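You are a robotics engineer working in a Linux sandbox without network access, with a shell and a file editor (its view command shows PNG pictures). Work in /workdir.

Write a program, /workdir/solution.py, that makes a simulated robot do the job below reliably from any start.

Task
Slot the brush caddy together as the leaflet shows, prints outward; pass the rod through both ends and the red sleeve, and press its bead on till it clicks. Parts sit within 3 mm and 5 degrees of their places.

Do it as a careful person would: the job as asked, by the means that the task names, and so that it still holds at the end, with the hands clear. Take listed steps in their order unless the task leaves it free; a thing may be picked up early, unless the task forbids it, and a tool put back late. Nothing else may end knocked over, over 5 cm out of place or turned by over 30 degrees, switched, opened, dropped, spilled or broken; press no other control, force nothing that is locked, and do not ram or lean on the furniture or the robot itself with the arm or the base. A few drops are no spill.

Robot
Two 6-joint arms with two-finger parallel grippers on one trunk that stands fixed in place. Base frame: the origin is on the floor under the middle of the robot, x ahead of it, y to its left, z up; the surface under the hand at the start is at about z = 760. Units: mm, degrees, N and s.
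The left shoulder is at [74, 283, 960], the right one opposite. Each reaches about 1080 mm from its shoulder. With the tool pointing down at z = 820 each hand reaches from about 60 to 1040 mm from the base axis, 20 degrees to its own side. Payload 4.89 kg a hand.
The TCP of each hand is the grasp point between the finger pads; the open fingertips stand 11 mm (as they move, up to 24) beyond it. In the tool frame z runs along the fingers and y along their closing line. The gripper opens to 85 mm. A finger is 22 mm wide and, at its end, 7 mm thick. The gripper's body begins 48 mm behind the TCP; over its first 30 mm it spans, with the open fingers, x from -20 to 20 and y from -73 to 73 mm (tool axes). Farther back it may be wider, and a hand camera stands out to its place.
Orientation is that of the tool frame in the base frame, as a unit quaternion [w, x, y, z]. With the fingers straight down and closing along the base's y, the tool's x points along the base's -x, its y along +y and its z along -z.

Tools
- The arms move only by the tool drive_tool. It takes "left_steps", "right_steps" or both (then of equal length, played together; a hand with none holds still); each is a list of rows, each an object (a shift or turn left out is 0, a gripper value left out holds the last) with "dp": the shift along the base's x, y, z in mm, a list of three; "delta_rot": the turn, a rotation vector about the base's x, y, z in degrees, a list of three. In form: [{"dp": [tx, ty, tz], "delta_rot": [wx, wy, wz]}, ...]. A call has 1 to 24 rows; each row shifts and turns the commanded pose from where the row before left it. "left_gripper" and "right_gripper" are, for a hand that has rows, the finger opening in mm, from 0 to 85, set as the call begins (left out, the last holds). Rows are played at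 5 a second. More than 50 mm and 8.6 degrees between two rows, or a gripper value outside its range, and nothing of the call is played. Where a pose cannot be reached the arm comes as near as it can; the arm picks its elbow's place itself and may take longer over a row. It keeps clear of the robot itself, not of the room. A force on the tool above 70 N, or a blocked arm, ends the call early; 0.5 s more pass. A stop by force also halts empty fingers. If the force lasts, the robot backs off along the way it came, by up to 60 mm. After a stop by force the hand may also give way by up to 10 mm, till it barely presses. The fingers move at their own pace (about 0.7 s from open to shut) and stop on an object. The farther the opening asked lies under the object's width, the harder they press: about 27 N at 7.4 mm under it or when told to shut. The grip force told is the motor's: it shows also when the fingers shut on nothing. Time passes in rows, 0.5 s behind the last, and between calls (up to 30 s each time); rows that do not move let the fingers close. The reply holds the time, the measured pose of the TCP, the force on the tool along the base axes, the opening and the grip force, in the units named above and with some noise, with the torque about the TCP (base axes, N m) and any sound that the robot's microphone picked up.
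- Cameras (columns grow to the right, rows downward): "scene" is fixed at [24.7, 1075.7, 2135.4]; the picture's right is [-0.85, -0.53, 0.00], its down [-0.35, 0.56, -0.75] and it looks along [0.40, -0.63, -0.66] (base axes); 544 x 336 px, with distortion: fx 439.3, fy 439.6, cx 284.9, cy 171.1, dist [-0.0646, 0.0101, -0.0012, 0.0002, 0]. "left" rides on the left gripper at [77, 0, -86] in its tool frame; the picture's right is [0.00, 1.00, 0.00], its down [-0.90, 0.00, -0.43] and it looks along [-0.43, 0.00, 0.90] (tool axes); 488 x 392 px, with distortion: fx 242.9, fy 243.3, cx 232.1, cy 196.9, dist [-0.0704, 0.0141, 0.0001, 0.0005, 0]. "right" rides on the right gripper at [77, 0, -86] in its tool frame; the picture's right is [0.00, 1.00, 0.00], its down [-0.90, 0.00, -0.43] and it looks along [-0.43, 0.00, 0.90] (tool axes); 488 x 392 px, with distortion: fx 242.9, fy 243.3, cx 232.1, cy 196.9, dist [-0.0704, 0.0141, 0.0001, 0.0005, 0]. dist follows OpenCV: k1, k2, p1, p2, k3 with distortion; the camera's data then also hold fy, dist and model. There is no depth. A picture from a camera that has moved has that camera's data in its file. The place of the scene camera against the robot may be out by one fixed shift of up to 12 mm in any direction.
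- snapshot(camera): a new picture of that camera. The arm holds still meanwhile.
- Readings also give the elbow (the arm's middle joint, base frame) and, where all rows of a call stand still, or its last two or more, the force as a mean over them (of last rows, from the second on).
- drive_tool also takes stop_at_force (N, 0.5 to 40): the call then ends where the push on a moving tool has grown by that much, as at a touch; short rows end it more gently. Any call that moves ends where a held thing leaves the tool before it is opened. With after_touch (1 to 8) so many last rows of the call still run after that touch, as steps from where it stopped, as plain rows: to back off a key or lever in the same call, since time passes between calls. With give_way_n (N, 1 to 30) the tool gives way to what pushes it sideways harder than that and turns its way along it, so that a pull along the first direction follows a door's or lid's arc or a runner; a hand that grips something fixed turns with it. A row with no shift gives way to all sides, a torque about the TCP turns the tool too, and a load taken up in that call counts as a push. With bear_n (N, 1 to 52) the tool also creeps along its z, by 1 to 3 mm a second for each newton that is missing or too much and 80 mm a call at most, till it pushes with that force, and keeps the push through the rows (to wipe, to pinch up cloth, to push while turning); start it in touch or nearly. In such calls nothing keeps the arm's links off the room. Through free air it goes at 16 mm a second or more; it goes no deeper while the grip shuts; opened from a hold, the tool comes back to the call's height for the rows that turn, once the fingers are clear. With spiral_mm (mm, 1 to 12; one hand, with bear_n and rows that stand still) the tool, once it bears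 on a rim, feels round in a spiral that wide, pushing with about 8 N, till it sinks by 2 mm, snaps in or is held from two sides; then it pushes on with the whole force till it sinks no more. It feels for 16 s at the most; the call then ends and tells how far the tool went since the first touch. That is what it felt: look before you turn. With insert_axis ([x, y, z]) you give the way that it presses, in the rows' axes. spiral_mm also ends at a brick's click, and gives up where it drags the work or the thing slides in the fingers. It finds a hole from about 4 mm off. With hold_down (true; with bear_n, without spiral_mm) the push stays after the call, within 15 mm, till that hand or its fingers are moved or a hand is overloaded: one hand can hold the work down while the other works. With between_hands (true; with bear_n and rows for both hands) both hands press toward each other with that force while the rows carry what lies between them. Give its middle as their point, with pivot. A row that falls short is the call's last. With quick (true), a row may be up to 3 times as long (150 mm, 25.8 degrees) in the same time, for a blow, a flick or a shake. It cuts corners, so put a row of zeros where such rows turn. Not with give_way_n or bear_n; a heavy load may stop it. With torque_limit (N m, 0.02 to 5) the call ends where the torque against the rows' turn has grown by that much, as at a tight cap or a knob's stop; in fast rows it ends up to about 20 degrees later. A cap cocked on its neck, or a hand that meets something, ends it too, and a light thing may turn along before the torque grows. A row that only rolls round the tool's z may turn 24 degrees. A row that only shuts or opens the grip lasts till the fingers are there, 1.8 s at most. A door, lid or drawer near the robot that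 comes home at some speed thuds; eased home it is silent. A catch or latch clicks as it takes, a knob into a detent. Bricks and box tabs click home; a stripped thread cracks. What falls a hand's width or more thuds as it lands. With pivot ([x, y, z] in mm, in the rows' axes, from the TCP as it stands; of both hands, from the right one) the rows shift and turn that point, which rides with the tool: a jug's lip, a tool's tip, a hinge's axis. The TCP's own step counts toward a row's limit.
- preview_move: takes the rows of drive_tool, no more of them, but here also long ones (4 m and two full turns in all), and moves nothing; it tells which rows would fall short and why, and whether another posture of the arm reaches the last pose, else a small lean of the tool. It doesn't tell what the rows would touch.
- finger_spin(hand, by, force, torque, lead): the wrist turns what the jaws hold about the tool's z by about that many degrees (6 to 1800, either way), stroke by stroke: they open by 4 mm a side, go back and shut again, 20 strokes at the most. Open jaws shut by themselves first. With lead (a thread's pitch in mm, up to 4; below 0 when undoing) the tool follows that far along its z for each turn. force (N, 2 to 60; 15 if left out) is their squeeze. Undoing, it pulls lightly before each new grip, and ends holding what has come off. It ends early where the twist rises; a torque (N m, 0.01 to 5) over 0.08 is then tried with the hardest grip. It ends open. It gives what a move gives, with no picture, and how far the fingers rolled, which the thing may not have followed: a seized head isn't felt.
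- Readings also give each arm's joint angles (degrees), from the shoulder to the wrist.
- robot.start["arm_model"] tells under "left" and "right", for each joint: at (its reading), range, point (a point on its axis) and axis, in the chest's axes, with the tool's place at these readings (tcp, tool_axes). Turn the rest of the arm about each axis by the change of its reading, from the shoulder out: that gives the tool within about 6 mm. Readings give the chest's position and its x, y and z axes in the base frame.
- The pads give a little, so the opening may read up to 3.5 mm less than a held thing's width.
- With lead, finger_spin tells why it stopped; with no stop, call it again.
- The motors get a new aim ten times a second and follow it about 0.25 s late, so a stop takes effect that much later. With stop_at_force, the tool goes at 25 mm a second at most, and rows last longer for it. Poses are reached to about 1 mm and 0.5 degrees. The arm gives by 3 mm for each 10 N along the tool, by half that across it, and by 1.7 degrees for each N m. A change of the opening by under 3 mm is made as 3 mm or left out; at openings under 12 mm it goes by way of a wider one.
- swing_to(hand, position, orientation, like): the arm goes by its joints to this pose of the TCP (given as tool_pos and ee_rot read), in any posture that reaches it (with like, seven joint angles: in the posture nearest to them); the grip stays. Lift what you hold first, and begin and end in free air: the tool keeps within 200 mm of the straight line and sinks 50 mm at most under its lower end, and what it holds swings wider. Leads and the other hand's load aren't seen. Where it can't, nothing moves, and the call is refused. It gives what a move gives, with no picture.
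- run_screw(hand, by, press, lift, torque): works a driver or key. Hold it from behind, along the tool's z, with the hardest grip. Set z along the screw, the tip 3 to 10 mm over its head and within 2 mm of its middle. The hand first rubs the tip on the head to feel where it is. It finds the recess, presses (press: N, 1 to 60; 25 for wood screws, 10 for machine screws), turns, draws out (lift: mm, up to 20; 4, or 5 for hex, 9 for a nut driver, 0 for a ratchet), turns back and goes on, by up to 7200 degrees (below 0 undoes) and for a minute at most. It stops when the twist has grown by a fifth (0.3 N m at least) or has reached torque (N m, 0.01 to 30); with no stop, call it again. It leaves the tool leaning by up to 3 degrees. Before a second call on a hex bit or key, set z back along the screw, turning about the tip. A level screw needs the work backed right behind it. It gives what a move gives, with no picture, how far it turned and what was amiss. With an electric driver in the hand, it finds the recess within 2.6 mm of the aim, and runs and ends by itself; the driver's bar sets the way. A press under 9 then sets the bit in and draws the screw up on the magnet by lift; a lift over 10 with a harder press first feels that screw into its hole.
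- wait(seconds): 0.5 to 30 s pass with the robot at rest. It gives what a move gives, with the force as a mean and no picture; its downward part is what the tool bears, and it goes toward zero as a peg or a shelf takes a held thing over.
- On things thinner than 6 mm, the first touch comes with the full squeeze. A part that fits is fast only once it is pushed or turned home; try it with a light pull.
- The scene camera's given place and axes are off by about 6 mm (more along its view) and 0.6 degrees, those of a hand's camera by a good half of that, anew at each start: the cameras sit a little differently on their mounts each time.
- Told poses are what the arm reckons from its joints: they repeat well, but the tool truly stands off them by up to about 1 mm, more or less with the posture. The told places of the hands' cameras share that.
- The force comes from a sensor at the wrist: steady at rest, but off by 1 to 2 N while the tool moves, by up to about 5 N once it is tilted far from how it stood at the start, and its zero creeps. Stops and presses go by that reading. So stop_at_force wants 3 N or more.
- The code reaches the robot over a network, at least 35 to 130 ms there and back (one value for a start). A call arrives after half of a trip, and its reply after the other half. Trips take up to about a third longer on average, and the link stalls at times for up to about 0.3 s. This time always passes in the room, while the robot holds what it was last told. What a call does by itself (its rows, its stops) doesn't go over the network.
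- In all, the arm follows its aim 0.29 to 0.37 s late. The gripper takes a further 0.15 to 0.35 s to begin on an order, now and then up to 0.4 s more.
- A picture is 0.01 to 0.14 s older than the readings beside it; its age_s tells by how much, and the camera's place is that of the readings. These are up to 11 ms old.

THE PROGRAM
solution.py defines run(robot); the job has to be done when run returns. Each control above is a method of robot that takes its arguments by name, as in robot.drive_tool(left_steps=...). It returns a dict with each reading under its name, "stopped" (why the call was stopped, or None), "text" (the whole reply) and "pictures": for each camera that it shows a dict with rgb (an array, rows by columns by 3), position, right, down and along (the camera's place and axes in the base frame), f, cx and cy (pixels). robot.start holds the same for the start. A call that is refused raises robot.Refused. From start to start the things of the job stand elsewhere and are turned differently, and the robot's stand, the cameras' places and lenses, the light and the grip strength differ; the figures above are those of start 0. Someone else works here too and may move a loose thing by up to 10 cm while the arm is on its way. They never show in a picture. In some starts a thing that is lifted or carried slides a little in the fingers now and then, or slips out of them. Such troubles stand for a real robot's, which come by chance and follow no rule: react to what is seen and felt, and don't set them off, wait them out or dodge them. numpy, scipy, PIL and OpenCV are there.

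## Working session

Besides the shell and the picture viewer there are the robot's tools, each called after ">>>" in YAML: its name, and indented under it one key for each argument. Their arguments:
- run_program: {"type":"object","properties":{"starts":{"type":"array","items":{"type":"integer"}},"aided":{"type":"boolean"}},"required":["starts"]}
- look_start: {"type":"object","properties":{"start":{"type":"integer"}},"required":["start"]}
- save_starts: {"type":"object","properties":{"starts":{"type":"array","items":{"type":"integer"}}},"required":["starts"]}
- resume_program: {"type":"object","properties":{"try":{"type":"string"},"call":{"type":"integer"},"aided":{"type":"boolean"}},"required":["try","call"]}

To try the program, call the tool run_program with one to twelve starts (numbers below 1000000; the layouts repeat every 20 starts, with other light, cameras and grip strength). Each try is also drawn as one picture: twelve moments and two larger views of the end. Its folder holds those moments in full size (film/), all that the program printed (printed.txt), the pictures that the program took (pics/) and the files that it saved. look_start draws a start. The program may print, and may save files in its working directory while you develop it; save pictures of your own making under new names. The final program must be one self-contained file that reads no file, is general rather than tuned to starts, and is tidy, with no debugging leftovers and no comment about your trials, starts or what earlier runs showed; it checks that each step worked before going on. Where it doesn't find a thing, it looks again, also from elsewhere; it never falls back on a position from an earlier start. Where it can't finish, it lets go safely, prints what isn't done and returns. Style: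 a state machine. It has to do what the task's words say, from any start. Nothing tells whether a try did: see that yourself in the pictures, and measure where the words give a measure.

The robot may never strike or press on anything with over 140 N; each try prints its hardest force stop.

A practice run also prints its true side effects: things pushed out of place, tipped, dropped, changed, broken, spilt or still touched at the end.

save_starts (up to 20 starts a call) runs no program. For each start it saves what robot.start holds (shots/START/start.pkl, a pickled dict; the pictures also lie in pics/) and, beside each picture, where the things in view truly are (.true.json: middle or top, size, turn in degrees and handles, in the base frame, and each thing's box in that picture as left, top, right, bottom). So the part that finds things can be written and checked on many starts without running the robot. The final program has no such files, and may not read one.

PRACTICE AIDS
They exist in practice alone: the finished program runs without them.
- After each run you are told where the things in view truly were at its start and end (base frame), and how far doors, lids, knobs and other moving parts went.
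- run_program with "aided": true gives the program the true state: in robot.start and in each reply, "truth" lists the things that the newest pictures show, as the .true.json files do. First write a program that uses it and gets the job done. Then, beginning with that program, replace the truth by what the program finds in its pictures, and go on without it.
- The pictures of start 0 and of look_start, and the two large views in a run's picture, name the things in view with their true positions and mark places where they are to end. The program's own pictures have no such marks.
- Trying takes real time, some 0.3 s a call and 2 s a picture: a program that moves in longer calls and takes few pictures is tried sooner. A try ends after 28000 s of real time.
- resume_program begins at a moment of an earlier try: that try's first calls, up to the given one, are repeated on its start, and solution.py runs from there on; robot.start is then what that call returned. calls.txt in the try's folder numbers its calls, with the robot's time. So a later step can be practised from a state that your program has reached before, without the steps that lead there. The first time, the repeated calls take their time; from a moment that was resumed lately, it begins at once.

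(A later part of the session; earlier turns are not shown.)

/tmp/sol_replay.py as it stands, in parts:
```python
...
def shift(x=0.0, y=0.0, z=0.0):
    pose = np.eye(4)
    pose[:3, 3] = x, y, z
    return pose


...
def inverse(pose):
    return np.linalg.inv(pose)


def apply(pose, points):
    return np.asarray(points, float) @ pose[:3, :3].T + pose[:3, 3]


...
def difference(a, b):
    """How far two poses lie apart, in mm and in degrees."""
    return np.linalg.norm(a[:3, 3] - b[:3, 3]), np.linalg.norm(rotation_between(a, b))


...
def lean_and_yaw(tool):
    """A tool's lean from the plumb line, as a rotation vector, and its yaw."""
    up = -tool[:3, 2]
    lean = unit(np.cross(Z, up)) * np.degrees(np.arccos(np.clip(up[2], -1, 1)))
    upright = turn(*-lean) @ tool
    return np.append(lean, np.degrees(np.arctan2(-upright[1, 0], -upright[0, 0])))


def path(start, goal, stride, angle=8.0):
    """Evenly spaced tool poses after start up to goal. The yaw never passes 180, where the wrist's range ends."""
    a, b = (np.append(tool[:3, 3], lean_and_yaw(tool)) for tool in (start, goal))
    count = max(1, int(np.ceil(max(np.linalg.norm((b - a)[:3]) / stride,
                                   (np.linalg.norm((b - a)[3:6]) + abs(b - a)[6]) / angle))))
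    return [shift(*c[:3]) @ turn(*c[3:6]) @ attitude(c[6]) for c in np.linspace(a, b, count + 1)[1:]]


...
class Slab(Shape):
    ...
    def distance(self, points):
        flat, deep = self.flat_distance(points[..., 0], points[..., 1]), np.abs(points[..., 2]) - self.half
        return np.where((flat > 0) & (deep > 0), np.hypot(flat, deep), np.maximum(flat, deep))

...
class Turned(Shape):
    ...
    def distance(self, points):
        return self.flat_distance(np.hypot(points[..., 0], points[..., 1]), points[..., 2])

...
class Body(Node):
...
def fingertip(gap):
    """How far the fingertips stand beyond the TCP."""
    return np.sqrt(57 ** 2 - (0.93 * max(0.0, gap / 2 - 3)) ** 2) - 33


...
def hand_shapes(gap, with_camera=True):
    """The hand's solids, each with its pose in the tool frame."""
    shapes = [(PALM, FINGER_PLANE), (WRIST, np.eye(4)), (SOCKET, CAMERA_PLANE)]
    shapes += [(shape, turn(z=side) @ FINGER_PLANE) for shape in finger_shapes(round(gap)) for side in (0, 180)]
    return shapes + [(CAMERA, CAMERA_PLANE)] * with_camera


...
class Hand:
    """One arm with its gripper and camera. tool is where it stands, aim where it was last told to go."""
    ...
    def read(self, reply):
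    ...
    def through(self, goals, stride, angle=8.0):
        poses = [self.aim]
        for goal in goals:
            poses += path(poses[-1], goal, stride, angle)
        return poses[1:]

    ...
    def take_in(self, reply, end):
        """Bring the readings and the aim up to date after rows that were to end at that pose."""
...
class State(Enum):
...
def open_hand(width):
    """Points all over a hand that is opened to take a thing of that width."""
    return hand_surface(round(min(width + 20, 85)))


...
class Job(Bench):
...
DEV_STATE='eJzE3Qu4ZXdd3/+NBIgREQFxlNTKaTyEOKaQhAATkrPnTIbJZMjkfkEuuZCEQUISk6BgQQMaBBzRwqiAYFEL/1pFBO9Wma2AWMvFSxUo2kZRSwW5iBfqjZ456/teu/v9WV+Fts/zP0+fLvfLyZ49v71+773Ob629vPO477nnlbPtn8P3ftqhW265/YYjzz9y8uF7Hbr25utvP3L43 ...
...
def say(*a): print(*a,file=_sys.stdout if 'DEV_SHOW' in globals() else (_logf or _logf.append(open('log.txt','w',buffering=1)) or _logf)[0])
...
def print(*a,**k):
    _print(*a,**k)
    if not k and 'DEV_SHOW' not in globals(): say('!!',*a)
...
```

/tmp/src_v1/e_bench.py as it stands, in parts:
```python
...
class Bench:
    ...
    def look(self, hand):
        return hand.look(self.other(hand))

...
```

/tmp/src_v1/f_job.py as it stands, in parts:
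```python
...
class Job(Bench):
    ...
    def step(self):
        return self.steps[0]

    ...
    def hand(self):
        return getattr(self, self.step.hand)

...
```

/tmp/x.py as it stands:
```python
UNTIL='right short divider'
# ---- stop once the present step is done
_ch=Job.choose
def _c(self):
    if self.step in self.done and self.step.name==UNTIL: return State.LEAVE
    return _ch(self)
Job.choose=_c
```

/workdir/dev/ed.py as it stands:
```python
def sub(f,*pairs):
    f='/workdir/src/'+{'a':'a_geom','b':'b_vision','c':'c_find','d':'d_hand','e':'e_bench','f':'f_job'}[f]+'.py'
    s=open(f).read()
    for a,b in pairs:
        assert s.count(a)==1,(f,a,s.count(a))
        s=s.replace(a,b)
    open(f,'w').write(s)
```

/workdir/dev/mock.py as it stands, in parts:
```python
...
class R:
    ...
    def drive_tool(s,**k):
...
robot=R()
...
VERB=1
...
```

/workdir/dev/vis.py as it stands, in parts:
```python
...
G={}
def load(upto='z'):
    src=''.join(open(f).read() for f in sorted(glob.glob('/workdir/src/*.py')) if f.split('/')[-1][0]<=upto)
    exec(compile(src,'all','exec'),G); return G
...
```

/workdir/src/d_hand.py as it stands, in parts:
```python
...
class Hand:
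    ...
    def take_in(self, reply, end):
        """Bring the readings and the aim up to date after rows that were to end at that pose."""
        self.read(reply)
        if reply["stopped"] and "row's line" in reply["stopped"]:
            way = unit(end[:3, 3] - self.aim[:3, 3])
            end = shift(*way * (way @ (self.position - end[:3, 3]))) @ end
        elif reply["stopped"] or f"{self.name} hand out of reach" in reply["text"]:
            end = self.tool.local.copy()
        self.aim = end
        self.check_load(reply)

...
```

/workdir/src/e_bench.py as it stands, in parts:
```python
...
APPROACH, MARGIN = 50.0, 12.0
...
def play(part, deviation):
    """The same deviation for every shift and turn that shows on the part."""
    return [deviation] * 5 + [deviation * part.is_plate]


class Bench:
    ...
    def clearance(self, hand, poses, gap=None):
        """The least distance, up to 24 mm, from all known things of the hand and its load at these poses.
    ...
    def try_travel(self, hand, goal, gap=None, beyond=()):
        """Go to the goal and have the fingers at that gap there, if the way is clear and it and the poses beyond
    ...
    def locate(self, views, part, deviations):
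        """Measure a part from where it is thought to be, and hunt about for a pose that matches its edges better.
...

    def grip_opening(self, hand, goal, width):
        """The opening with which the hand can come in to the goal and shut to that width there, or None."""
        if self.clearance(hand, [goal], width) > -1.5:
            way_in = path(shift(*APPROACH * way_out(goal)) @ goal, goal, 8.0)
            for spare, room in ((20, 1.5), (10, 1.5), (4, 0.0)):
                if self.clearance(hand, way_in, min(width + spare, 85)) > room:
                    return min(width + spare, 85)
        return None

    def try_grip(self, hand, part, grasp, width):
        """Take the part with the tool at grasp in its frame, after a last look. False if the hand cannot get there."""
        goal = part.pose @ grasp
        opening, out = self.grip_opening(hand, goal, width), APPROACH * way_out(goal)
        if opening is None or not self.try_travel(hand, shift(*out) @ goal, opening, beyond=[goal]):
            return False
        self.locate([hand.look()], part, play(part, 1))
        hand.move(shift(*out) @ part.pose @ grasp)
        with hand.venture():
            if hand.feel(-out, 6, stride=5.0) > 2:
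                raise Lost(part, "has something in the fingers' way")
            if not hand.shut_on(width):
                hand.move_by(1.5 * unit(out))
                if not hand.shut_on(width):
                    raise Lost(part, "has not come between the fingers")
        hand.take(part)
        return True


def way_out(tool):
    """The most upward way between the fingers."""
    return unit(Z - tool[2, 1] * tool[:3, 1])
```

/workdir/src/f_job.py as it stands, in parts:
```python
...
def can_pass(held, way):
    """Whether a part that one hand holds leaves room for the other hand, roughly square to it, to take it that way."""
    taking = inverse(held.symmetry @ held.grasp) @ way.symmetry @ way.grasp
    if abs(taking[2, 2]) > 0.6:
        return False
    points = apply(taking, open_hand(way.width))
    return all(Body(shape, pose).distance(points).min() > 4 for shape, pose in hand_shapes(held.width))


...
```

```bash
cd /workdir && PYTHONPATH=dev python - <<'E'
from ed import sub
s=open('/workdir/src/e_bench.py').read()
a=s.index('    def grip_opening'); b=s.index('        self.locate([hand.look()], part, play(part, 1))')
sub('e',(s[a:b],'''    def ways_in(self, hand, goal, width):
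        """The openings, each with an offset to start from, with which the hand can come in to the goal and shut to
        that width there. It comes from above if it can, but to the other hand's load only along its fingers."""
        if self.clearance(hand, [goal], width) < -1.5:
            return
        passing = hand.partner.load and hand.partner.load.distance(goal[:3, 3]) < 30
        ways_out = [-goal[:3, 2]] if passing else [way_out(goal), -goal[:3, 2]]
        for (spare, room), out in product(((20, 1.5), (10, 1.5), (4, 0.0)), APPROACH * np.array(ways_out)):
            if self.clearance(hand, path(shift(*out) @ goal, goal, 8.0), min(width + spare, 85)) > room:
                yield min(width + spare, 85), out

    def try_grip(self, hand, part, grasp, width):
        """Take the part with the tool at grasp in its frame, after a last look. False if the hand cannot get there."""
        goal = part.pose @ grasp
        opening, out = next(self.ways_in(hand, goal, width), (None, None))
        if opening is None or not self.try_travel(hand, shift(*out) @ goal, opening, beyond=[goal]):
            return False
'''))
s=open('/workdir/src/e_bench.py').read()
a=s.index('    def ways_in'); b=s.index('        self.locate([hand.look()], part, play(part, 1))')
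sub('e',(s[a:b],'''    def way_in(self, hand, part, goal, width):
        """The opening and the offset with which the hand can come in to the goal and shut on the part there, or None.
        It comes from above if it can, but to the other hand's load only along its fingers."""
        if self.clearance(hand, [goal], width) > -1.5:
            ways_out = [way_out(goal)] * (part is not hand.partner.load) + [-goal[:3, 2]]
            for (spare, room), out in product(((20, 1.5), (10, 1.5), (4, 0.0)), APPROACH * np.array(ways_out)):
                if self.clearance(hand, path(shift(*out) @ goal, goal, 8.0), min(width + spare, 85)) > room:
                    return min(width + spare, 85), out
        return None

    def try_grip(self, hand, part, grasp, width):
        """Take the part with the tool at grasp in its frame, after a last look. False if the hand cannot get there."""
        goal = part.pose @ grasp
        opening, out = self.way_in(hand, part, goal, width) or (None, None)
        if opening is None or not self.try_travel(hand, shift(*out) @ goal, opening, beyond=[goal]):
            return False
'''))
sub('d',('''        elif reply["stopped"] or f"{self.name} hand out of reach" in reply["text"]:
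''','''        elif (reply["stopped"] or f"{self.name} hand out of reach" in reply["text"]
              or max(difference(self.tool.local, end)) > 20):
'''))
sub('f',('''    points = apply(taking, open_hand(way.width))
    return all(Body(shape, pose).distance(points).min() > 4 for shape, pose in hand_shapes(held.width))
''','''    return all(Body(shape, pose).distance(apply(taking @ shift(z=-back), open_hand(way.width))).min() > 4
               for back in (0, 15, 30) for shape, pose in hand_shapes(held.width))
'''))
E
sed -i 's/^    if r: print(.     grip.,hand.name,width,/    if r: print("     grip",hand.name,width,G.get("_wi"),/' dev/mock.py
cat >> /tmp/wi.py <<'E'
E
for p in "470 20" "570 -80"; do OMP_NUM_THREADS=1 timeout 500 python dev/mock.py $p VERB=0 '_w=Bench.way_in' 'Bench.way_in=lambda *a:(G.__setitem__("_wi",_w(*a)),G["_wi"])[1]' 2>&1 | grep -v "no view"; done
cat > dev/x_drop.py <<'E'

# ---- forced drops
_drive0=Hand.drive; _take0=Hand.take; _D=dict(rng=None,seen=set())
def _take(self,part):
    handed=self.partner.load is part
    _take0(self,part); self.drop=None
    if _D['rng'] is None: _D['rng']=np.random.default_rng(int(abs(self.position).sum()*1000)+self.robot.n)
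    rng=_D['rng']; key=_D['job'].step.name
    if not handed and key not in _D['seen']:
        _D['seen'].add(key)
        if rng.random()<DROP.get(part.kind,0) and key not in SKIP: self.drop=[1,rng.uniform(0.15,1.0)]
def _drive(self,*goals,stride=30.0,**options):
    if self.load and getattr(self,'drop',None) and not options and difference(self.aim,goals[-1])[0]>30:
        if self.drop[0]==0:
            poses=self.through(goals,stride); k=max(1,int(len(poses)*self.drop[1])); self.drop=None
            _drive0(self,*poses[:k],stride=50)
            print('DROP',self.load.kind,apply(inverse(_D['job'].caddy.pose),self.load.middle).round(0),'#%d'%self.robot.n)
            rows,end=self.rows((poses[k:]+poses[-1:]*3)[:3])
            r=self.robot.drive_tool(**{self.name+'_steps':rows,self.name+'_gripper':min(85,self.gap+10)}); self.take_in(r,end)
            _drive0(self,shift(z=20)@self.aim)
            _drive0(self,self.aim,**{self.name+'_gripper':0}); _drive0(self,self.aim); _drive0(self,self.aim)
            return _drive0(self,*goals,stride=stride)
        self.drop[0]-=1
    return _drive0(self,*goals,stride=stride,**options)
Hand.take=_take; Hand.drive=_drive
_work0=Job.work
def _work(self,*a):
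    _D['job']=self
    _D['seen']|={s.name for s in self.done}|({self.step.name} if DEV_STATE else set())
    return _work0(self,*a)
Job.work=_work
_ch=Job.choose
def _c(self):
    if self.step in self.done and self.step.name==UNTIL: return State.LEAVE
    return _ch(self)
Job.choose=_c
_as=Job.after_setback
def _a(self,state,setback):
    s=_as(self,state,setback)
    return State.LEAVE if self.setbacks[self.step]>=MAXS and s is not State.END else s
Job.after_setback=_a
_tg=Bench.try_grip
def _t2(self,hand,part,grasp,width):
    t=_tm.process_time(); r=_tg(self,hand,part,grasp,width)
    if r: say('   GRIP',hand.name,width,'tips',apply(grasp,fingertip(width)*Z).round(),'dir',grasp[:3,2],'lean',lean_and_yaw(hand.aim).round(),'gap',hand.gap)
    return r
Bench.try_grip=_t2
E
(echo "DROP=dict(end=1,long=1,side=1,short=1);SKIP=['left end'];UNTIL='right short divider';MAXS=4"; cat dev/x_drop.py) > /tmp/x.py; EXTRA=/tmp/x.py python dev/build.py dev
```

```text
     grip left 6.0 (26.0, array([ 0.,  0., 50.])) [ 0. -0.  0. 90.] [ 20. 205. 131.]
     grip left 6.0 (26.0, array([ 0.,  0., 50.])) [ -0.   0.   0. -90.] [ 80. 205. 131.]
     grip right 6.0 (26.0, array([ 0.,  0., 50.])) [-5.  0.  0. 90.] [   5. -258.   56.]
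     grip right 6.0 (26.0, array([ 0.,  0., 50.])) [-0.  0.  0. 90.] [  55. -260.   48.]
     grip right 6.0 (26.0, array([ 0.,  0., 50.])) [ -0.  -0.   0. -90.] [ 105. -260.   48.]
     grip left 6.0 (26.0, array([ 0.,  0., 50.])) [-38.  -0.   0. -90.] [-40. 369.  51.]
     grip left 6.0 (26.0, array([ 0.,  0., 50.])) [  0.   0.  -0. -90.] [ 15. 362.  46.]
     grip left 6.0 (26.0, array([ 0.,  0., 50.])) [-38.   0.   0. -90.] [ 70. 369.  51.]
     grip left 22 (42, array([ 0.,  0., 50.])) [-25.   0.   0. -90.] [ -48. -225.   23.]
     grip right 10 (30, array([ 0.,  0., 50.])) [30.  0. -0. 90.] [-101. -284.   24.]
     grip left 22 (42, array([ 0.,  0., 50.])) [  0.   0.  -0. -90.] [-55. 205.  34.]
The caddy is together.
     grip left 6.0 (26.0, array([ 0.,  0., 50.])) [ 0. -0.  0. 90.] [ 20. 205. 131.]
     grip left 6.0 (26.0, array([ 0.,  0., 50.])) [ -0.   0.   0. -90.] [ 80. 205. 131.]
     grip right 6.0 (26.0, array([ 0.,  0., 50.])) [-5.  0.  0. 90.] [   5. -258.   56.]
     grip right 6.0 (26.0, array([ 0.,  0., 50.])) [-0.  0.  0. 90.] [  55. -260.   48.]
     grip right 6.0 (26.0, array([ 0.,  0., 50.])) [ -0.  -0.   0. -90.] [ 105. -260.   48.]
     grip left 6.0 (26.0, array([ 0.,  0., 50.])) [-38.  -0.   0. -90.] [-40. 369.  51.]
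     grip left 6.0 (26.0, array([ 0.,  0., 50.])) [  0.   0.  -0. -90.] [ 15. 362.  46.]
     grip left 6.0 (26.0, array([ 0.,  0., 50.])) [-38.   0.   0. -90.] [ 70. 369.  51.]
     grip left 22 (42, array([ 0.,  0., 50.])) [-25.   0.   0. -90.] [ -48. -225.   23.]
     grip right 10 (30, array([ 0.,  0., 50.])) [30.  0. -0. 90.] [-101. -285.   24.]
     grip left 22 (42, array([ 0.,  0., 50.])) [  0.   0.  -0. -90.] [-55. 205.  34.]
The caddy is together.
2033 lines
```

>>> run_program:
  starts: [1,2,3,5,8,10]

```text
start 1: the program ran to its end; ended at 729 s after 397 calls; force stops 0; side effects: none; picture: runs/035_start1/film.png
truly, at the start (base frame, mm): berry end panel middle [550.0, 225.0, 878.0], turned -90.0 degrees; long divider middle [475.0, -240.0, 833.0], turned -90.0 degrees; flower side panel middle [575.0, -240.0, 832.0], turned -90.0 degrees; flower side panel middle [525.0, -240.0, 832.0], turned -90.0 degrees; short divider middle [540.0, 360.0, 828.0], turned -90.0 degrees; short divider middle [485.0, 360.0, 828.0], turned -90.0 degrees; short divider middle [430.0, 360.0, 828.0], turned -90.0 degrees; handle sleeve middle [422.0, -240.0, 825.0], turned 5.0 degrees; handle rod middle [369.0, -236.0, 827.0], turned 180.0 degrees; drying box door middle [801.0, -226.0, 887.0], turned to 0.0 degrees (shut 0.0, open 110.0); mixing cup middle [732.0, 358.0, 795.0], turned -90.0 degrees; paint cup middle [720.0, 450.0, 790.0], turned -90.0 degrees; bead jar lid middle [870.0, 460.0, 847.0], turned -90.0 degrees; wax tin middle [750.0, 245.0, 770.0], turned -90.0 degrees; leaflet middle [930.0, -265.0, 1133.0], turned -90.0 degrees; bead bowl middle [850.0, 340.0, 783.0], turned -90.0 degrees
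truly, at the end (base frame, mm): berry end panel middle [470.0, -58.0, 879.0], turned 0.0 degrees; berry end panel middle [469.0, 105.0, 879.0], turned 179.0 degrees; long divider middle [498.0, -250.0, 842.0], turned 90.0 degrees; flower side panel middle [575.0, -240.0, 832.0], turned -90.0 degrees; flower side panel middle [526.0, -240.0, 832.0], turned -90.0 degrees; short divider middle [540.0, 360.0, 828.0], turned -90.0 degrees; short divider middle [485.0, 360.0, 828.0], turned -90.0 degrees; short divider middle [430.0, 360.0, 828.0], turned -90.0 degrees; handle sleeve middle [422.0, -240.0, 825.0], turned -25.0 degrees; handle rod middle [369.0, -236.0, 827.0], turned 180.0 degrees; handle bead middle [415.0, 222.0, 825.0], turned 91.0 degrees; caddy floor middle [470.0, 20.0, 806.0], turned -90.0 degrees; mixing cup middle [732.0, 358.0, 795.0], turned -90.0 degrees; caddy work board middle [470.0, 20.0, 793.0], turned -90.0 degrees; drying box plug middle [720.0, -598.0, 920.0], turned 180.0 degrees; paint cup middle [720.0, 450.0, 790.0], turned -90.0 degrees
truly, parts that move: drying box door turns from 0 (shut) to 110 (open) degrees: 0 at the start, 0 to 0 on the way, 0 at the end; drying box knob turns from -35 (shut) to 35 (open) degrees: -35 at the start, -35 to -35 on the way, -35 at the end
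DROP end [ 68. 155. 225.] #133
Setback in LINE_UP_PLATE (right end): the end slipped out of the left hand
DROP long [   4. -173.  196.] #232
Setback in LINE_UP_PLATE (long divider): the long slipped out of the right hand
Setback in PICK (long divider): the long lies where the fingers cannot get at it
Setback in PICK (long divider): the long lies where the fingers cannot get at it
Setback in PICK (long divider): the long lies where the fingers cannot get at it
Not done: long divider, near side, far side, left short divider, middle short divider, right short divider, sleeve, rod, bead
END #397 t=729 cpu=213

start 2: the program ran to its end; ended at 1576 s after 882 calls; force stops 0; side effects: none; picture: runs/035_start2/film.png
truly, at the start (base frame, mm): berry end panel middle [650.0, 175.0, 878.0], turned -90.0 degrees; berry end panel middle [590.0, 175.0, 878.0], turned -90.0 degrees; long divider middle [575.0, -290.0, 833.0], turned -90.0 degrees; flower side panel middle [675.0, -290.0, 832.0], turned -90.0 degrees; flower side panel middle [625.0, -290.0, 832.0], turned -90.0 degrees; short divider middle [640.0, 310.0, 828.0], turned -90.0 degrees; short divider middle [585.0, 310.0, 828.0], turned -90.0 degrees; short divider middle [530.0, 310.0, 828.0], turned -90.0 degrees; handle sleeve middle [522.0, -290.0, 825.0], turned 5.0 degrees; handle rod middle [469.0, -286.0, 827.0], turned -180.0 degrees; handle bead middle [515.0, 172.0, 825.0], turned 91.0 degrees; drying box plug middle [820.0, -648.0, 920.0], turned -180.0 degrees; drying box knob middle [894.0, -454.0, 840.0], turned to -35.0 degrees (shut -35.0, open 35.0); drying box door middle [901.0, -276.0, 887.0], turned to 0.0 degrees (shut 0.0, open 110.0); mixing cup middle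 [832.0, 308.0, 795.0], turned -90.0 degrees; leaflet middle [1030.0, -315.0, 1133.0], turned -90.0 degrees
truly, at the end (base frame, mm): berry end panel middle [570.0, -115.0, 879.0], turned 0.0 degrees; berry end panel middle [569.0, 48.0, 879.0], turned -180.0 degrees; long divider middle [692.0, -57.0, 803.0], turned 90.0 degrees; flower side panel middle [675.0, -290.0, 832.0], turned -90.0 degrees; flower side panel middle [625.0, -290.0, 832.0], turned -90.0 degrees; short divider middle [640.0, 310.0, 828.0], turned -90.0 degrees; short divider middle [585.0, 310.0, 828.0], turned -90.0 degrees; short divider middle [530.0, 310.0, 828.0], turned -90.0 degrees; handle sleeve middle [522.0, -290.0, 825.0], turned -8.0 degrees; handle rod middle [469.0, -286.0, 827.0], turned -180.0 degrees; handle bead middle [515.0, 172.0, 825.0], turned 91.0 degrees; drying box door middle [901.0, -276.0, 887.0], turned to 0.0 degrees (shut 0.0, open 110.0); caddy floor middle [570.0, -30.0, 806.0], turned -90.0 degrees; mixing cup middle [832.0, 308.0, 795.0], turned -90.0 degrees; caddy work board middle [570.0, -30.0, 793.0], turned -90.0 degrees; paint cup middle [820.0, 400.0, 790.0], turned -90.0 degrees
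truly, parts that move: drying box knob turns from -35 (shut) to 35 (open) degrees: -35 at the start, -35 to -35 on the way, -35 at the end; drying box door turns from 0 (shut) to 110 (open) degrees: 0 at the start, 0 to 0 on the way, 0 at the end
Setback in LINE_UP_PLATE (left end): the end is not to be seen where it should be
DROP end [ 75. 181. 225.] #213
Setback in LINE_UP_PLATE (right end): the end slipped out of the left hand
DROP long [  1. -58. 196.] #346
Setback in LINE_UP_PLATE (long divider): the long slipped out of the right hand
Setback in HAND_OVER (long divider): the long does not come into the right hold
Setback in HAND_OVER (long divider): the long does not come into the right hold
Setback in HAND_OVER (long divider): the long does not come into the right hold
Not done: long divider, near side, far side, left short divider, middle short divider, right short divider, sleeve, rod, bead
END #882 t=1576 cpu=180

start 3: the program ran to its end; ended at 553 s after 319 calls; force stops 0; side effects: none; picture: runs/035_start3/film.png
truly, at the start (base frame, mm): berry end panel middle [650.0, 225.0, 878.0], turned -90.0 degrees; berry end panel middle [590.0, 225.0, 878.0], turned -90.0 degrees; long divider middle [575.0, -240.0, 833.0], turned -90.0 degrees; flower side panel middle [675.0, -240.0, 832.0], turned -90.0 degrees; flower side panel middle [625.0, -240.0, 832.0], turned -90.0 degrees; short divider middle [640.0, 360.0, 828.0], turned -90.0 degrees; short divider middle [585.0, 360.0, 828.0], turned -90.0 degrees; short divider middle [530.0, 360.0, 828.0], turned -90.0 degrees; handle sleeve middle [522.0, -240.0, 825.0], turned 5.0 degrees; handle rod middle [469.0, -236.0, 827.0], turned 180.0 degrees; handle bead middle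 [515.0, 222.0, 825.0], turned 91.0 degrees; caddy floor middle [570.0, 20.0, 806.0], turned -90.0 degrees; caddy work board middle [570.0, 20.0, 793.0], turned -90.0 degrees; drying box door middle [901.0, -226.0, 887.0], turned to 0.0 degrees (shut 0.0, open 110.0); mixing cup middle [832.0, 358.0, 795.0], turned -90.0 degrees; drying box knob middle [894.0, -404.0, 840.0], turned to -35.0 degrees (shut -35.0, open 35.0)
truly, at the end (base frame, mm): berry end panel middle [478.0, 74.0, 816.0], turned 58.0 degrees; berry end panel middle [568.0, 104.0, 884.0], turned 170.0 degrees; long divider middle [575.0, -240.0, 833.0], turned -90.0 degrees; flower side panel middle [675.0, -240.0, 832.0], turned -90.0 degrees; flower side panel middle [625.0, -240.0, 832.0], turned -90.0 degrees; short divider middle [640.0, 360.0, 828.0], turned -90.0 degrees; short divider middle [585.0, 360.0, 828.0], turned -90.0 degrees; short divider middle [530.0, 360.0, 828.0], turned -90.0 degrees; handle sleeve middle [522.0, -240.0, 825.0], turned -56.0 degrees; handle rod middle [469.0, -236.0, 827.0], turned 180.0 degrees; handle bead middle [515.0, 222.0, 825.0], turned 91.0 degrees; caddy floor middle [552.0, 29.0, 810.0], turned -100.0 degrees; drying box door middle [901.0, -226.0, 887.0], turned to 0.0 degrees (shut 0.0, open 110.0); mixing cup middle [832.0, 358.0, 795.0], turned -90.0 degrees; caddy work board middle [570.0, 20.0, 793.0], turned -90.0 degrees; paint cup middle [820.0, 450.0, 790.0], turned -90.0 degrees
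truly, parts that move: drying box door turns from 0 (shut) to 110 (open) degrees: 0 at the start, 0 to 0 on the way, 0 at the end; drying box knob turns from -35 (shut) to 35 (open) degrees: -35 at the start, -35 to -35 on the way, -35 at the end
DROP end [ 73. 182. 226.] #133
Setback in LINE_UP_PLATE (right end): the end slipped out of the left hand
Setback in HAND_OVER (right end): the end is not to be seen where it should be
The end is no longer in its place.
Setback in LINE_UP_PLATE (left end): the right hand has no clear way
Setback in LINE_UP_PLATE (left end): the right hand has no clear way
Setback in LINE_UP_PLATE (left end): the right hand has no clear way
Setback in LINE_UP_PLATE (left end): the right hand has no clear way
Not done: left end, right end, long divider, near side, far side, left short divider, middle short divider, right short divider, sleeve, rod, bead
END #319 t=553 cpu=113

start 5: the program ran to its end; ended at 1529 s after 978 calls; force stops 0; side effects: none; picture: runs/035_start5/film.png
truly, at the start (base frame, mm): berry end panel middle [600.0, 175.0, 878.0], turned -90.0 degrees; berry end panel middle [540.0, 175.0, 878.0], turned -90.0 degrees; long divider middle [525.0, -290.0, 833.0], turned -90.0 degrees; flower side panel middle [625.0, -290.0, 832.0], turned -90.0 degrees; flower side panel middle [575.0, -290.0, 832.0], turned -90.0 degrees; short divider middle [590.0, 310.0, 828.0], turned -90.0 degrees; short divider middle [535.0, 310.0, 828.0], turned -90.0 degrees; short divider middle [480.0, 310.0, 828.0], turned -90.0 degrees; handle sleeve middle [472.0, -290.0, 825.0], turned 5.0 degrees; handle rod middle [419.0, -286.0, 827.0], turned 180.0 degrees; handle bead middle [465.0, 172.0, 825.0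], turned 91.0 degrees; caddy floor middle [520.0, -30.0, 806.0], turned -90.0 degrees; caddy work board middle [520.0, -30.0, 793.0], turned -90.0 degrees; mixing cup middle [782.0, 308.0, 795.0], turned -90.0 degrees; felt block middle [775.0, 105.0, 774.0], turned -55.0 degrees; wax tin middle [800.0, 195.0, 770.0], turned -90.0 degrees
truly, at the end (base frame, mm): berry end panel middle [520.0, -115.0, 879.0], turned 0.0 degrees; berry end panel middle [520.0, 55.0, 879.0], turned -180.0 degrees; long divider middle [520.0, -30.0, 834.0], turned 90.0 degrees; flower side panel middle [565.0, -30.0, 844.0], turned 90.0 degrees; flower side panel middle [475.0, -30.0, 844.0], turned -90.0 degrees; short divider middle [521.0, -71.0, 840.0], turned -180.0 degrees; short divider middle [520.0, -30.0, 840.0], turned -180.0 degrees; short divider middle [520.0, 12.0, 840.0], turned 0.0 degrees; handle sleeve middle [471.0, -290.0, 825.0], turned 0.0 degrees; handle rod middle [419.0, -286.0, 827.0], turned 180.0 degrees; handle bead middle [465.0, 172.0, 825.0], turned 91.0 degrees; drying box door middle [851.0, -276.0, 887.0], turned to 0.0 degrees (shut 0.0, open 110.0); caddy floor middle [520.0, -30.0, 806.0], turned -90.0 degrees; mixing cup middle [782.0, 308.0, 795.0], turned -90.0 degrees; caddy work board middle [520.0, -30.0, 793.0], turned -90.0 degrees; paint cup middle [770.0, 400.0, 790.0], turned -90.0 degrees
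truly, parts that move: drying box door turns from 0 (shut) to 110 (open) degrees: 0 at the start, 0 to 0 on the way, 0 at the end; drying box knob turns from -35 (shut) to 35 (open) degrees: -35 at the start, -35 to -35 on the way, -35 at the end
DROP end [  7. -61. 226.] #131
Setback in LINE_UP_PLATE (right end): the end slipped out of the left hand
Setback in PICK (right end): the end has not come between the fingers
DROP long [   5. -231.  196.] #311
Setback in LINE_UP_PLATE (long divider): the long slipped out of the right hand
DROP side [  44. -234.  197.] #424
Setback in LINE_UP_PLATE (near side): the side slipped out of the right hand
DROP side [ 58. -57. 181.] #524
Setback in LINE_UP_PLATE (far side): the side slipped out of the right hand
DROP short [-12. 135. 188.] #653
Setback in LINE_UP_PLATE (left short divider): the short slipped out of the left hand
DROP short [ 14. 339. 192.] #755
Setback in LINE_UP_PLATE (middle short divider): the short slipped out of the left hand
DROP short [ 44. 190. 188.] #871
Setback in LINE_UP_PLATE (right short divider): the short slipped out of the left hand
Not done: sleeve, rod, bead
END #978 t=1529 cpu=197

start 8: the program ran to its end; ended at 1467 s after 867 calls; force stops 0; side effects: cd side on the floor; picture: runs/035_start8/film.png
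truly, at the start (base frame, mm): berry end panel middle [550.0, 175.0, 878.0], turned -90.0 degrees; berry end panel middle [490.0, 175.0, 878.0], turned -90.0 degrees; long divider middle [475.0, -290.0, 833.0], turned -90.0 degrees; flower side panel middle [575.0, -290.0, 832.0], turned -90.0 degrees; flower side panel middle [525.0, -290.0, 832.0], turned -90.0 degrees; short divider middle [540.0, 310.0, 828.0], turned -90.0 degrees; short divider middle [485.0, 310.0, 828.0], turned -90.0 degrees; short divider middle [430.0, 310.0, 828.0], turned -90.0 degrees; handle sleeve middle [422.0, -290.0, 825.0], turned 5.0 degrees; handle rod middle [369.0, -286.0, 827.0], turned 180.0 degrees; handle bead middle [415.0, 172.0, 825.0], turned 91.0 degrees; caddy floor middle [470.0, -30.0, 806.0], turned -90.0 degrees; drying box door middle [801.0, -276.0, 887.0], turned to 0.0 degrees (shut 0.0, open 110.0); caddy work board middle [470.0, -30.0, 793.0], turned -90.0 degrees; leaflet middle [930.0, -315.0, 1133.0], turned -90.0 degrees; mixing cup middle [732.0, 308.0, 795.0], turned -90.0 degrees
truly, at the end (base frame, mm): berry end panel middle [469.0, -122.0, 879.0], turned 0.0 degrees; berry end panel middle [469.0, 62.0, 879.0], turned 180.0 degrees; long divider middle [469.0, -30.0, 834.0], turned 90.0 degrees; flower side panel middle [558.0, -46.0, 816.0], turned 128.0 degrees; short divider middle [540.0, 310.0, 828.0], turned -90.0 degrees; short divider middle [485.0, 310.0, 828.0], turned -90.0 degrees; short divider middle [430.0, 310.0, 828.0], turned -90.0 degrees; handle sleeve middle [421.0, -290.0, 825.0], turned 179.0 degrees; handle rod middle [370.0, -285.0, 827.0], turned 0.0 degrees; handle bead middle [415.0, 171.0, 825.0], turned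 -90.0 degrees; caddy floor middle [469.0, -30.0, 806.0], turned -90.0 degrees; drying box door middle [801.0, -276.0, 887.0], turned to 0.0 degrees (shut 0.0, open 110.0); mixing cup middle [732.0, 308.0, 795.0], turned -90.0 degrees; caddy work board middle [469.0, -30.0, 793.0], turned -90.0 degrees; paint cup middle [720.0, 400.0, 790.0], turned -90.0 degrees; wax tin middle [750.0, 195.0, 770.0], turned -90.0 degrees
truly, parts that move: drying box door turns from 0 (shut) to 110 (open) degrees: 0 at the start, 0 to 0 on the way, 0 at the end; drying box knob turns from -35 (shut) to 35 (open) degrees: -35 at the start, -35 to -35 on the way, -35 at the end
DROP end [ 27.  12. 226.] #133
Setback in LINE_UP_PLATE (right end): the end slipped out of the left hand
DROP long [   2. -115.  197.] #245
Setback in LINE_UP_PLATE (long divider): the long slipped out of the right hand
Setback in HAND_OVER (long divider): the long does not come into the right hold
Setback in LINE_UP_PLATE (long divider): the long is not to be seen where it should be
DROP side [  -5. -104.  196.] #602
Setback in LINE_UP_PLATE (near side): the side slipped out of the right hand
Setback in PICK (far side): the side is not to be seen where it should be
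DROP side [ 30.   0. 194.] #761
Setback in LINE_UP_PLATE (far side): the side slipped out of the right hand
The side is no longer in its place.
Setback in LINE_UP_PLATE (near side): the left hand has no clear way
Setback in LINE_UP_PLATE (near side): the left hand has no clear way
Setback in LINE_UP_PLATE (near side): the left hand has no clear way
Not done: near side, far side, left short divider, middle short divider, right short divider, sleeve, rod, bead
END #867 t=1467 cpu=203

start 10: the program ran to its end; ended at 1483 s after 952 calls; force stops 0; side effects: none; picture: runs/035_start10/film.png
truly, at the start (base frame, mm): berry end panel middle [600.0, 125.0, 878.0], turned -90.0 degrees; berry end panel middle [540.0, 125.0, 878.0], turned -90.0 degrees; long divider middle [525.0, -340.0, 833.0], turned -90.0 degrees; flower side panel middle [625.0, -340.0, 832.0], turned -90.0 degrees; flower side panel middle [575.0, -340.0, 832.0], turned -90.0 degrees; short divider middle [590.0, 260.0, 828.0], turned -90.0 degrees; short divider middle [535.0, 260.0, 828.0], turned -90.0 degrees; short divider middle [480.0, 260.0, 828.0], turned -90.0 degrees; handle sleeve middle [472.0, -340.0, 825.0], turned 5.0 degrees; handle rod middle [419.0, -336.0, 827.0], turned -180.0 degrees; handle bead middle [465.0, 122.0, 825.0], turned 91.0 degrees; drying box door middle [851.0, -326.0, 887.0], turned to 0.0 degrees (shut 0.0, open 110.0); drying box knob middle [844.0, -504.0, 840.0], turned to -35.0 degrees (shut -35.0, open 35.0); drying box plug middle [770.0, -698.0, 920.0], turned -180.0 degrees; leaflet middle [980.0, -365.0, 1133.0], turned -90.0 degrees; caddy floor middle [520.0, -80.0, 806.0], turned -90.0 degrees
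truly, at the end (base frame, mm): berry end panel middle [520.0, -165.0, 879.0], turned 0.0 degrees; berry end panel middle [520.0, 5.0, 879.0], turned 180.0 degrees; long divider middle [520.0, -80.0, 834.0], turned -90.0 degrees; flower side panel middle [565.0, -80.0, 844.0], turned 90.0 degrees; flower side panel middle [475.0, -80.0, 844.0], turned -90.0 degrees; short divider middle [520.0, -122.0, 840.0], turned 180.0 degrees; short divider middle [520.0, -80.0, 840.0], turned 0.0 degrees; short divider middle [520.0, -38.0, 840.0], turned 180.0 degrees; handle sleeve middle [472.0, -340.0, 825.0], turned -13.0 degrees; handle rod middle [419.0, -335.0, 827.0], turned -180.0 degrees; drying box door middle [851.0, -326.0, 887.0], turned to 0.0 degrees (shut 0.0, open 110.0); caddy floor middle [520.0, -80.0, 806.0], turned -90.0 degrees; mixing cup middle [782.0, 258.0, 795.0], turned -90.0 degrees; caddy work board middle [520.0, -80.0, 793.0], turned -90.0 degrees; paint cup middle [770.0, 350.0, 790.0], turned -90.0 degrees; wax tin middle [800.0, 145.0, 770.0], turned -90.0 degrees
truly, parts that move: drying box door turns from 0 (shut) to 110 (open) degrees: 0 at the start, 0 to 0 on the way, 0 at the end; drying box knob turns from -35 (shut) to 35 (open) degrees: -35 at the start, -35 to -35 on the way, -35 at the end
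DROP end [ 80. 205. 167.] #133
Setback in LINE_UP_PLATE (right end): the end slipped out of the left hand
Setback in PICK (long divider): the long slipped out of the right hand
DROP side [  56. -259.  171.] #339
Setback in LINE_UP_PLATE (near side): the side slipped out of the right hand
DROP side [ 50. -23. 182.] #491
Setback in LINE_UP_PLATE (far side): the side slipped out of the right hand
DROP short [ -8. 108. 189.] #602
Setback in LINE_UP_PLATE (left short divider): the short slipped out of the left hand
DROP short [ 13. 340. 111.] #723
Setback in LINE_UP_PLATE (middle short divider): the short slipped out of the left hand
DROP short [ 47. 212. 189.] #826
Setback in LINE_UP_PLATE (right short divider): the short slipped out of the left hand
Not done: sleeve, rod, bead
END #952 t=1483 cpu=223
```

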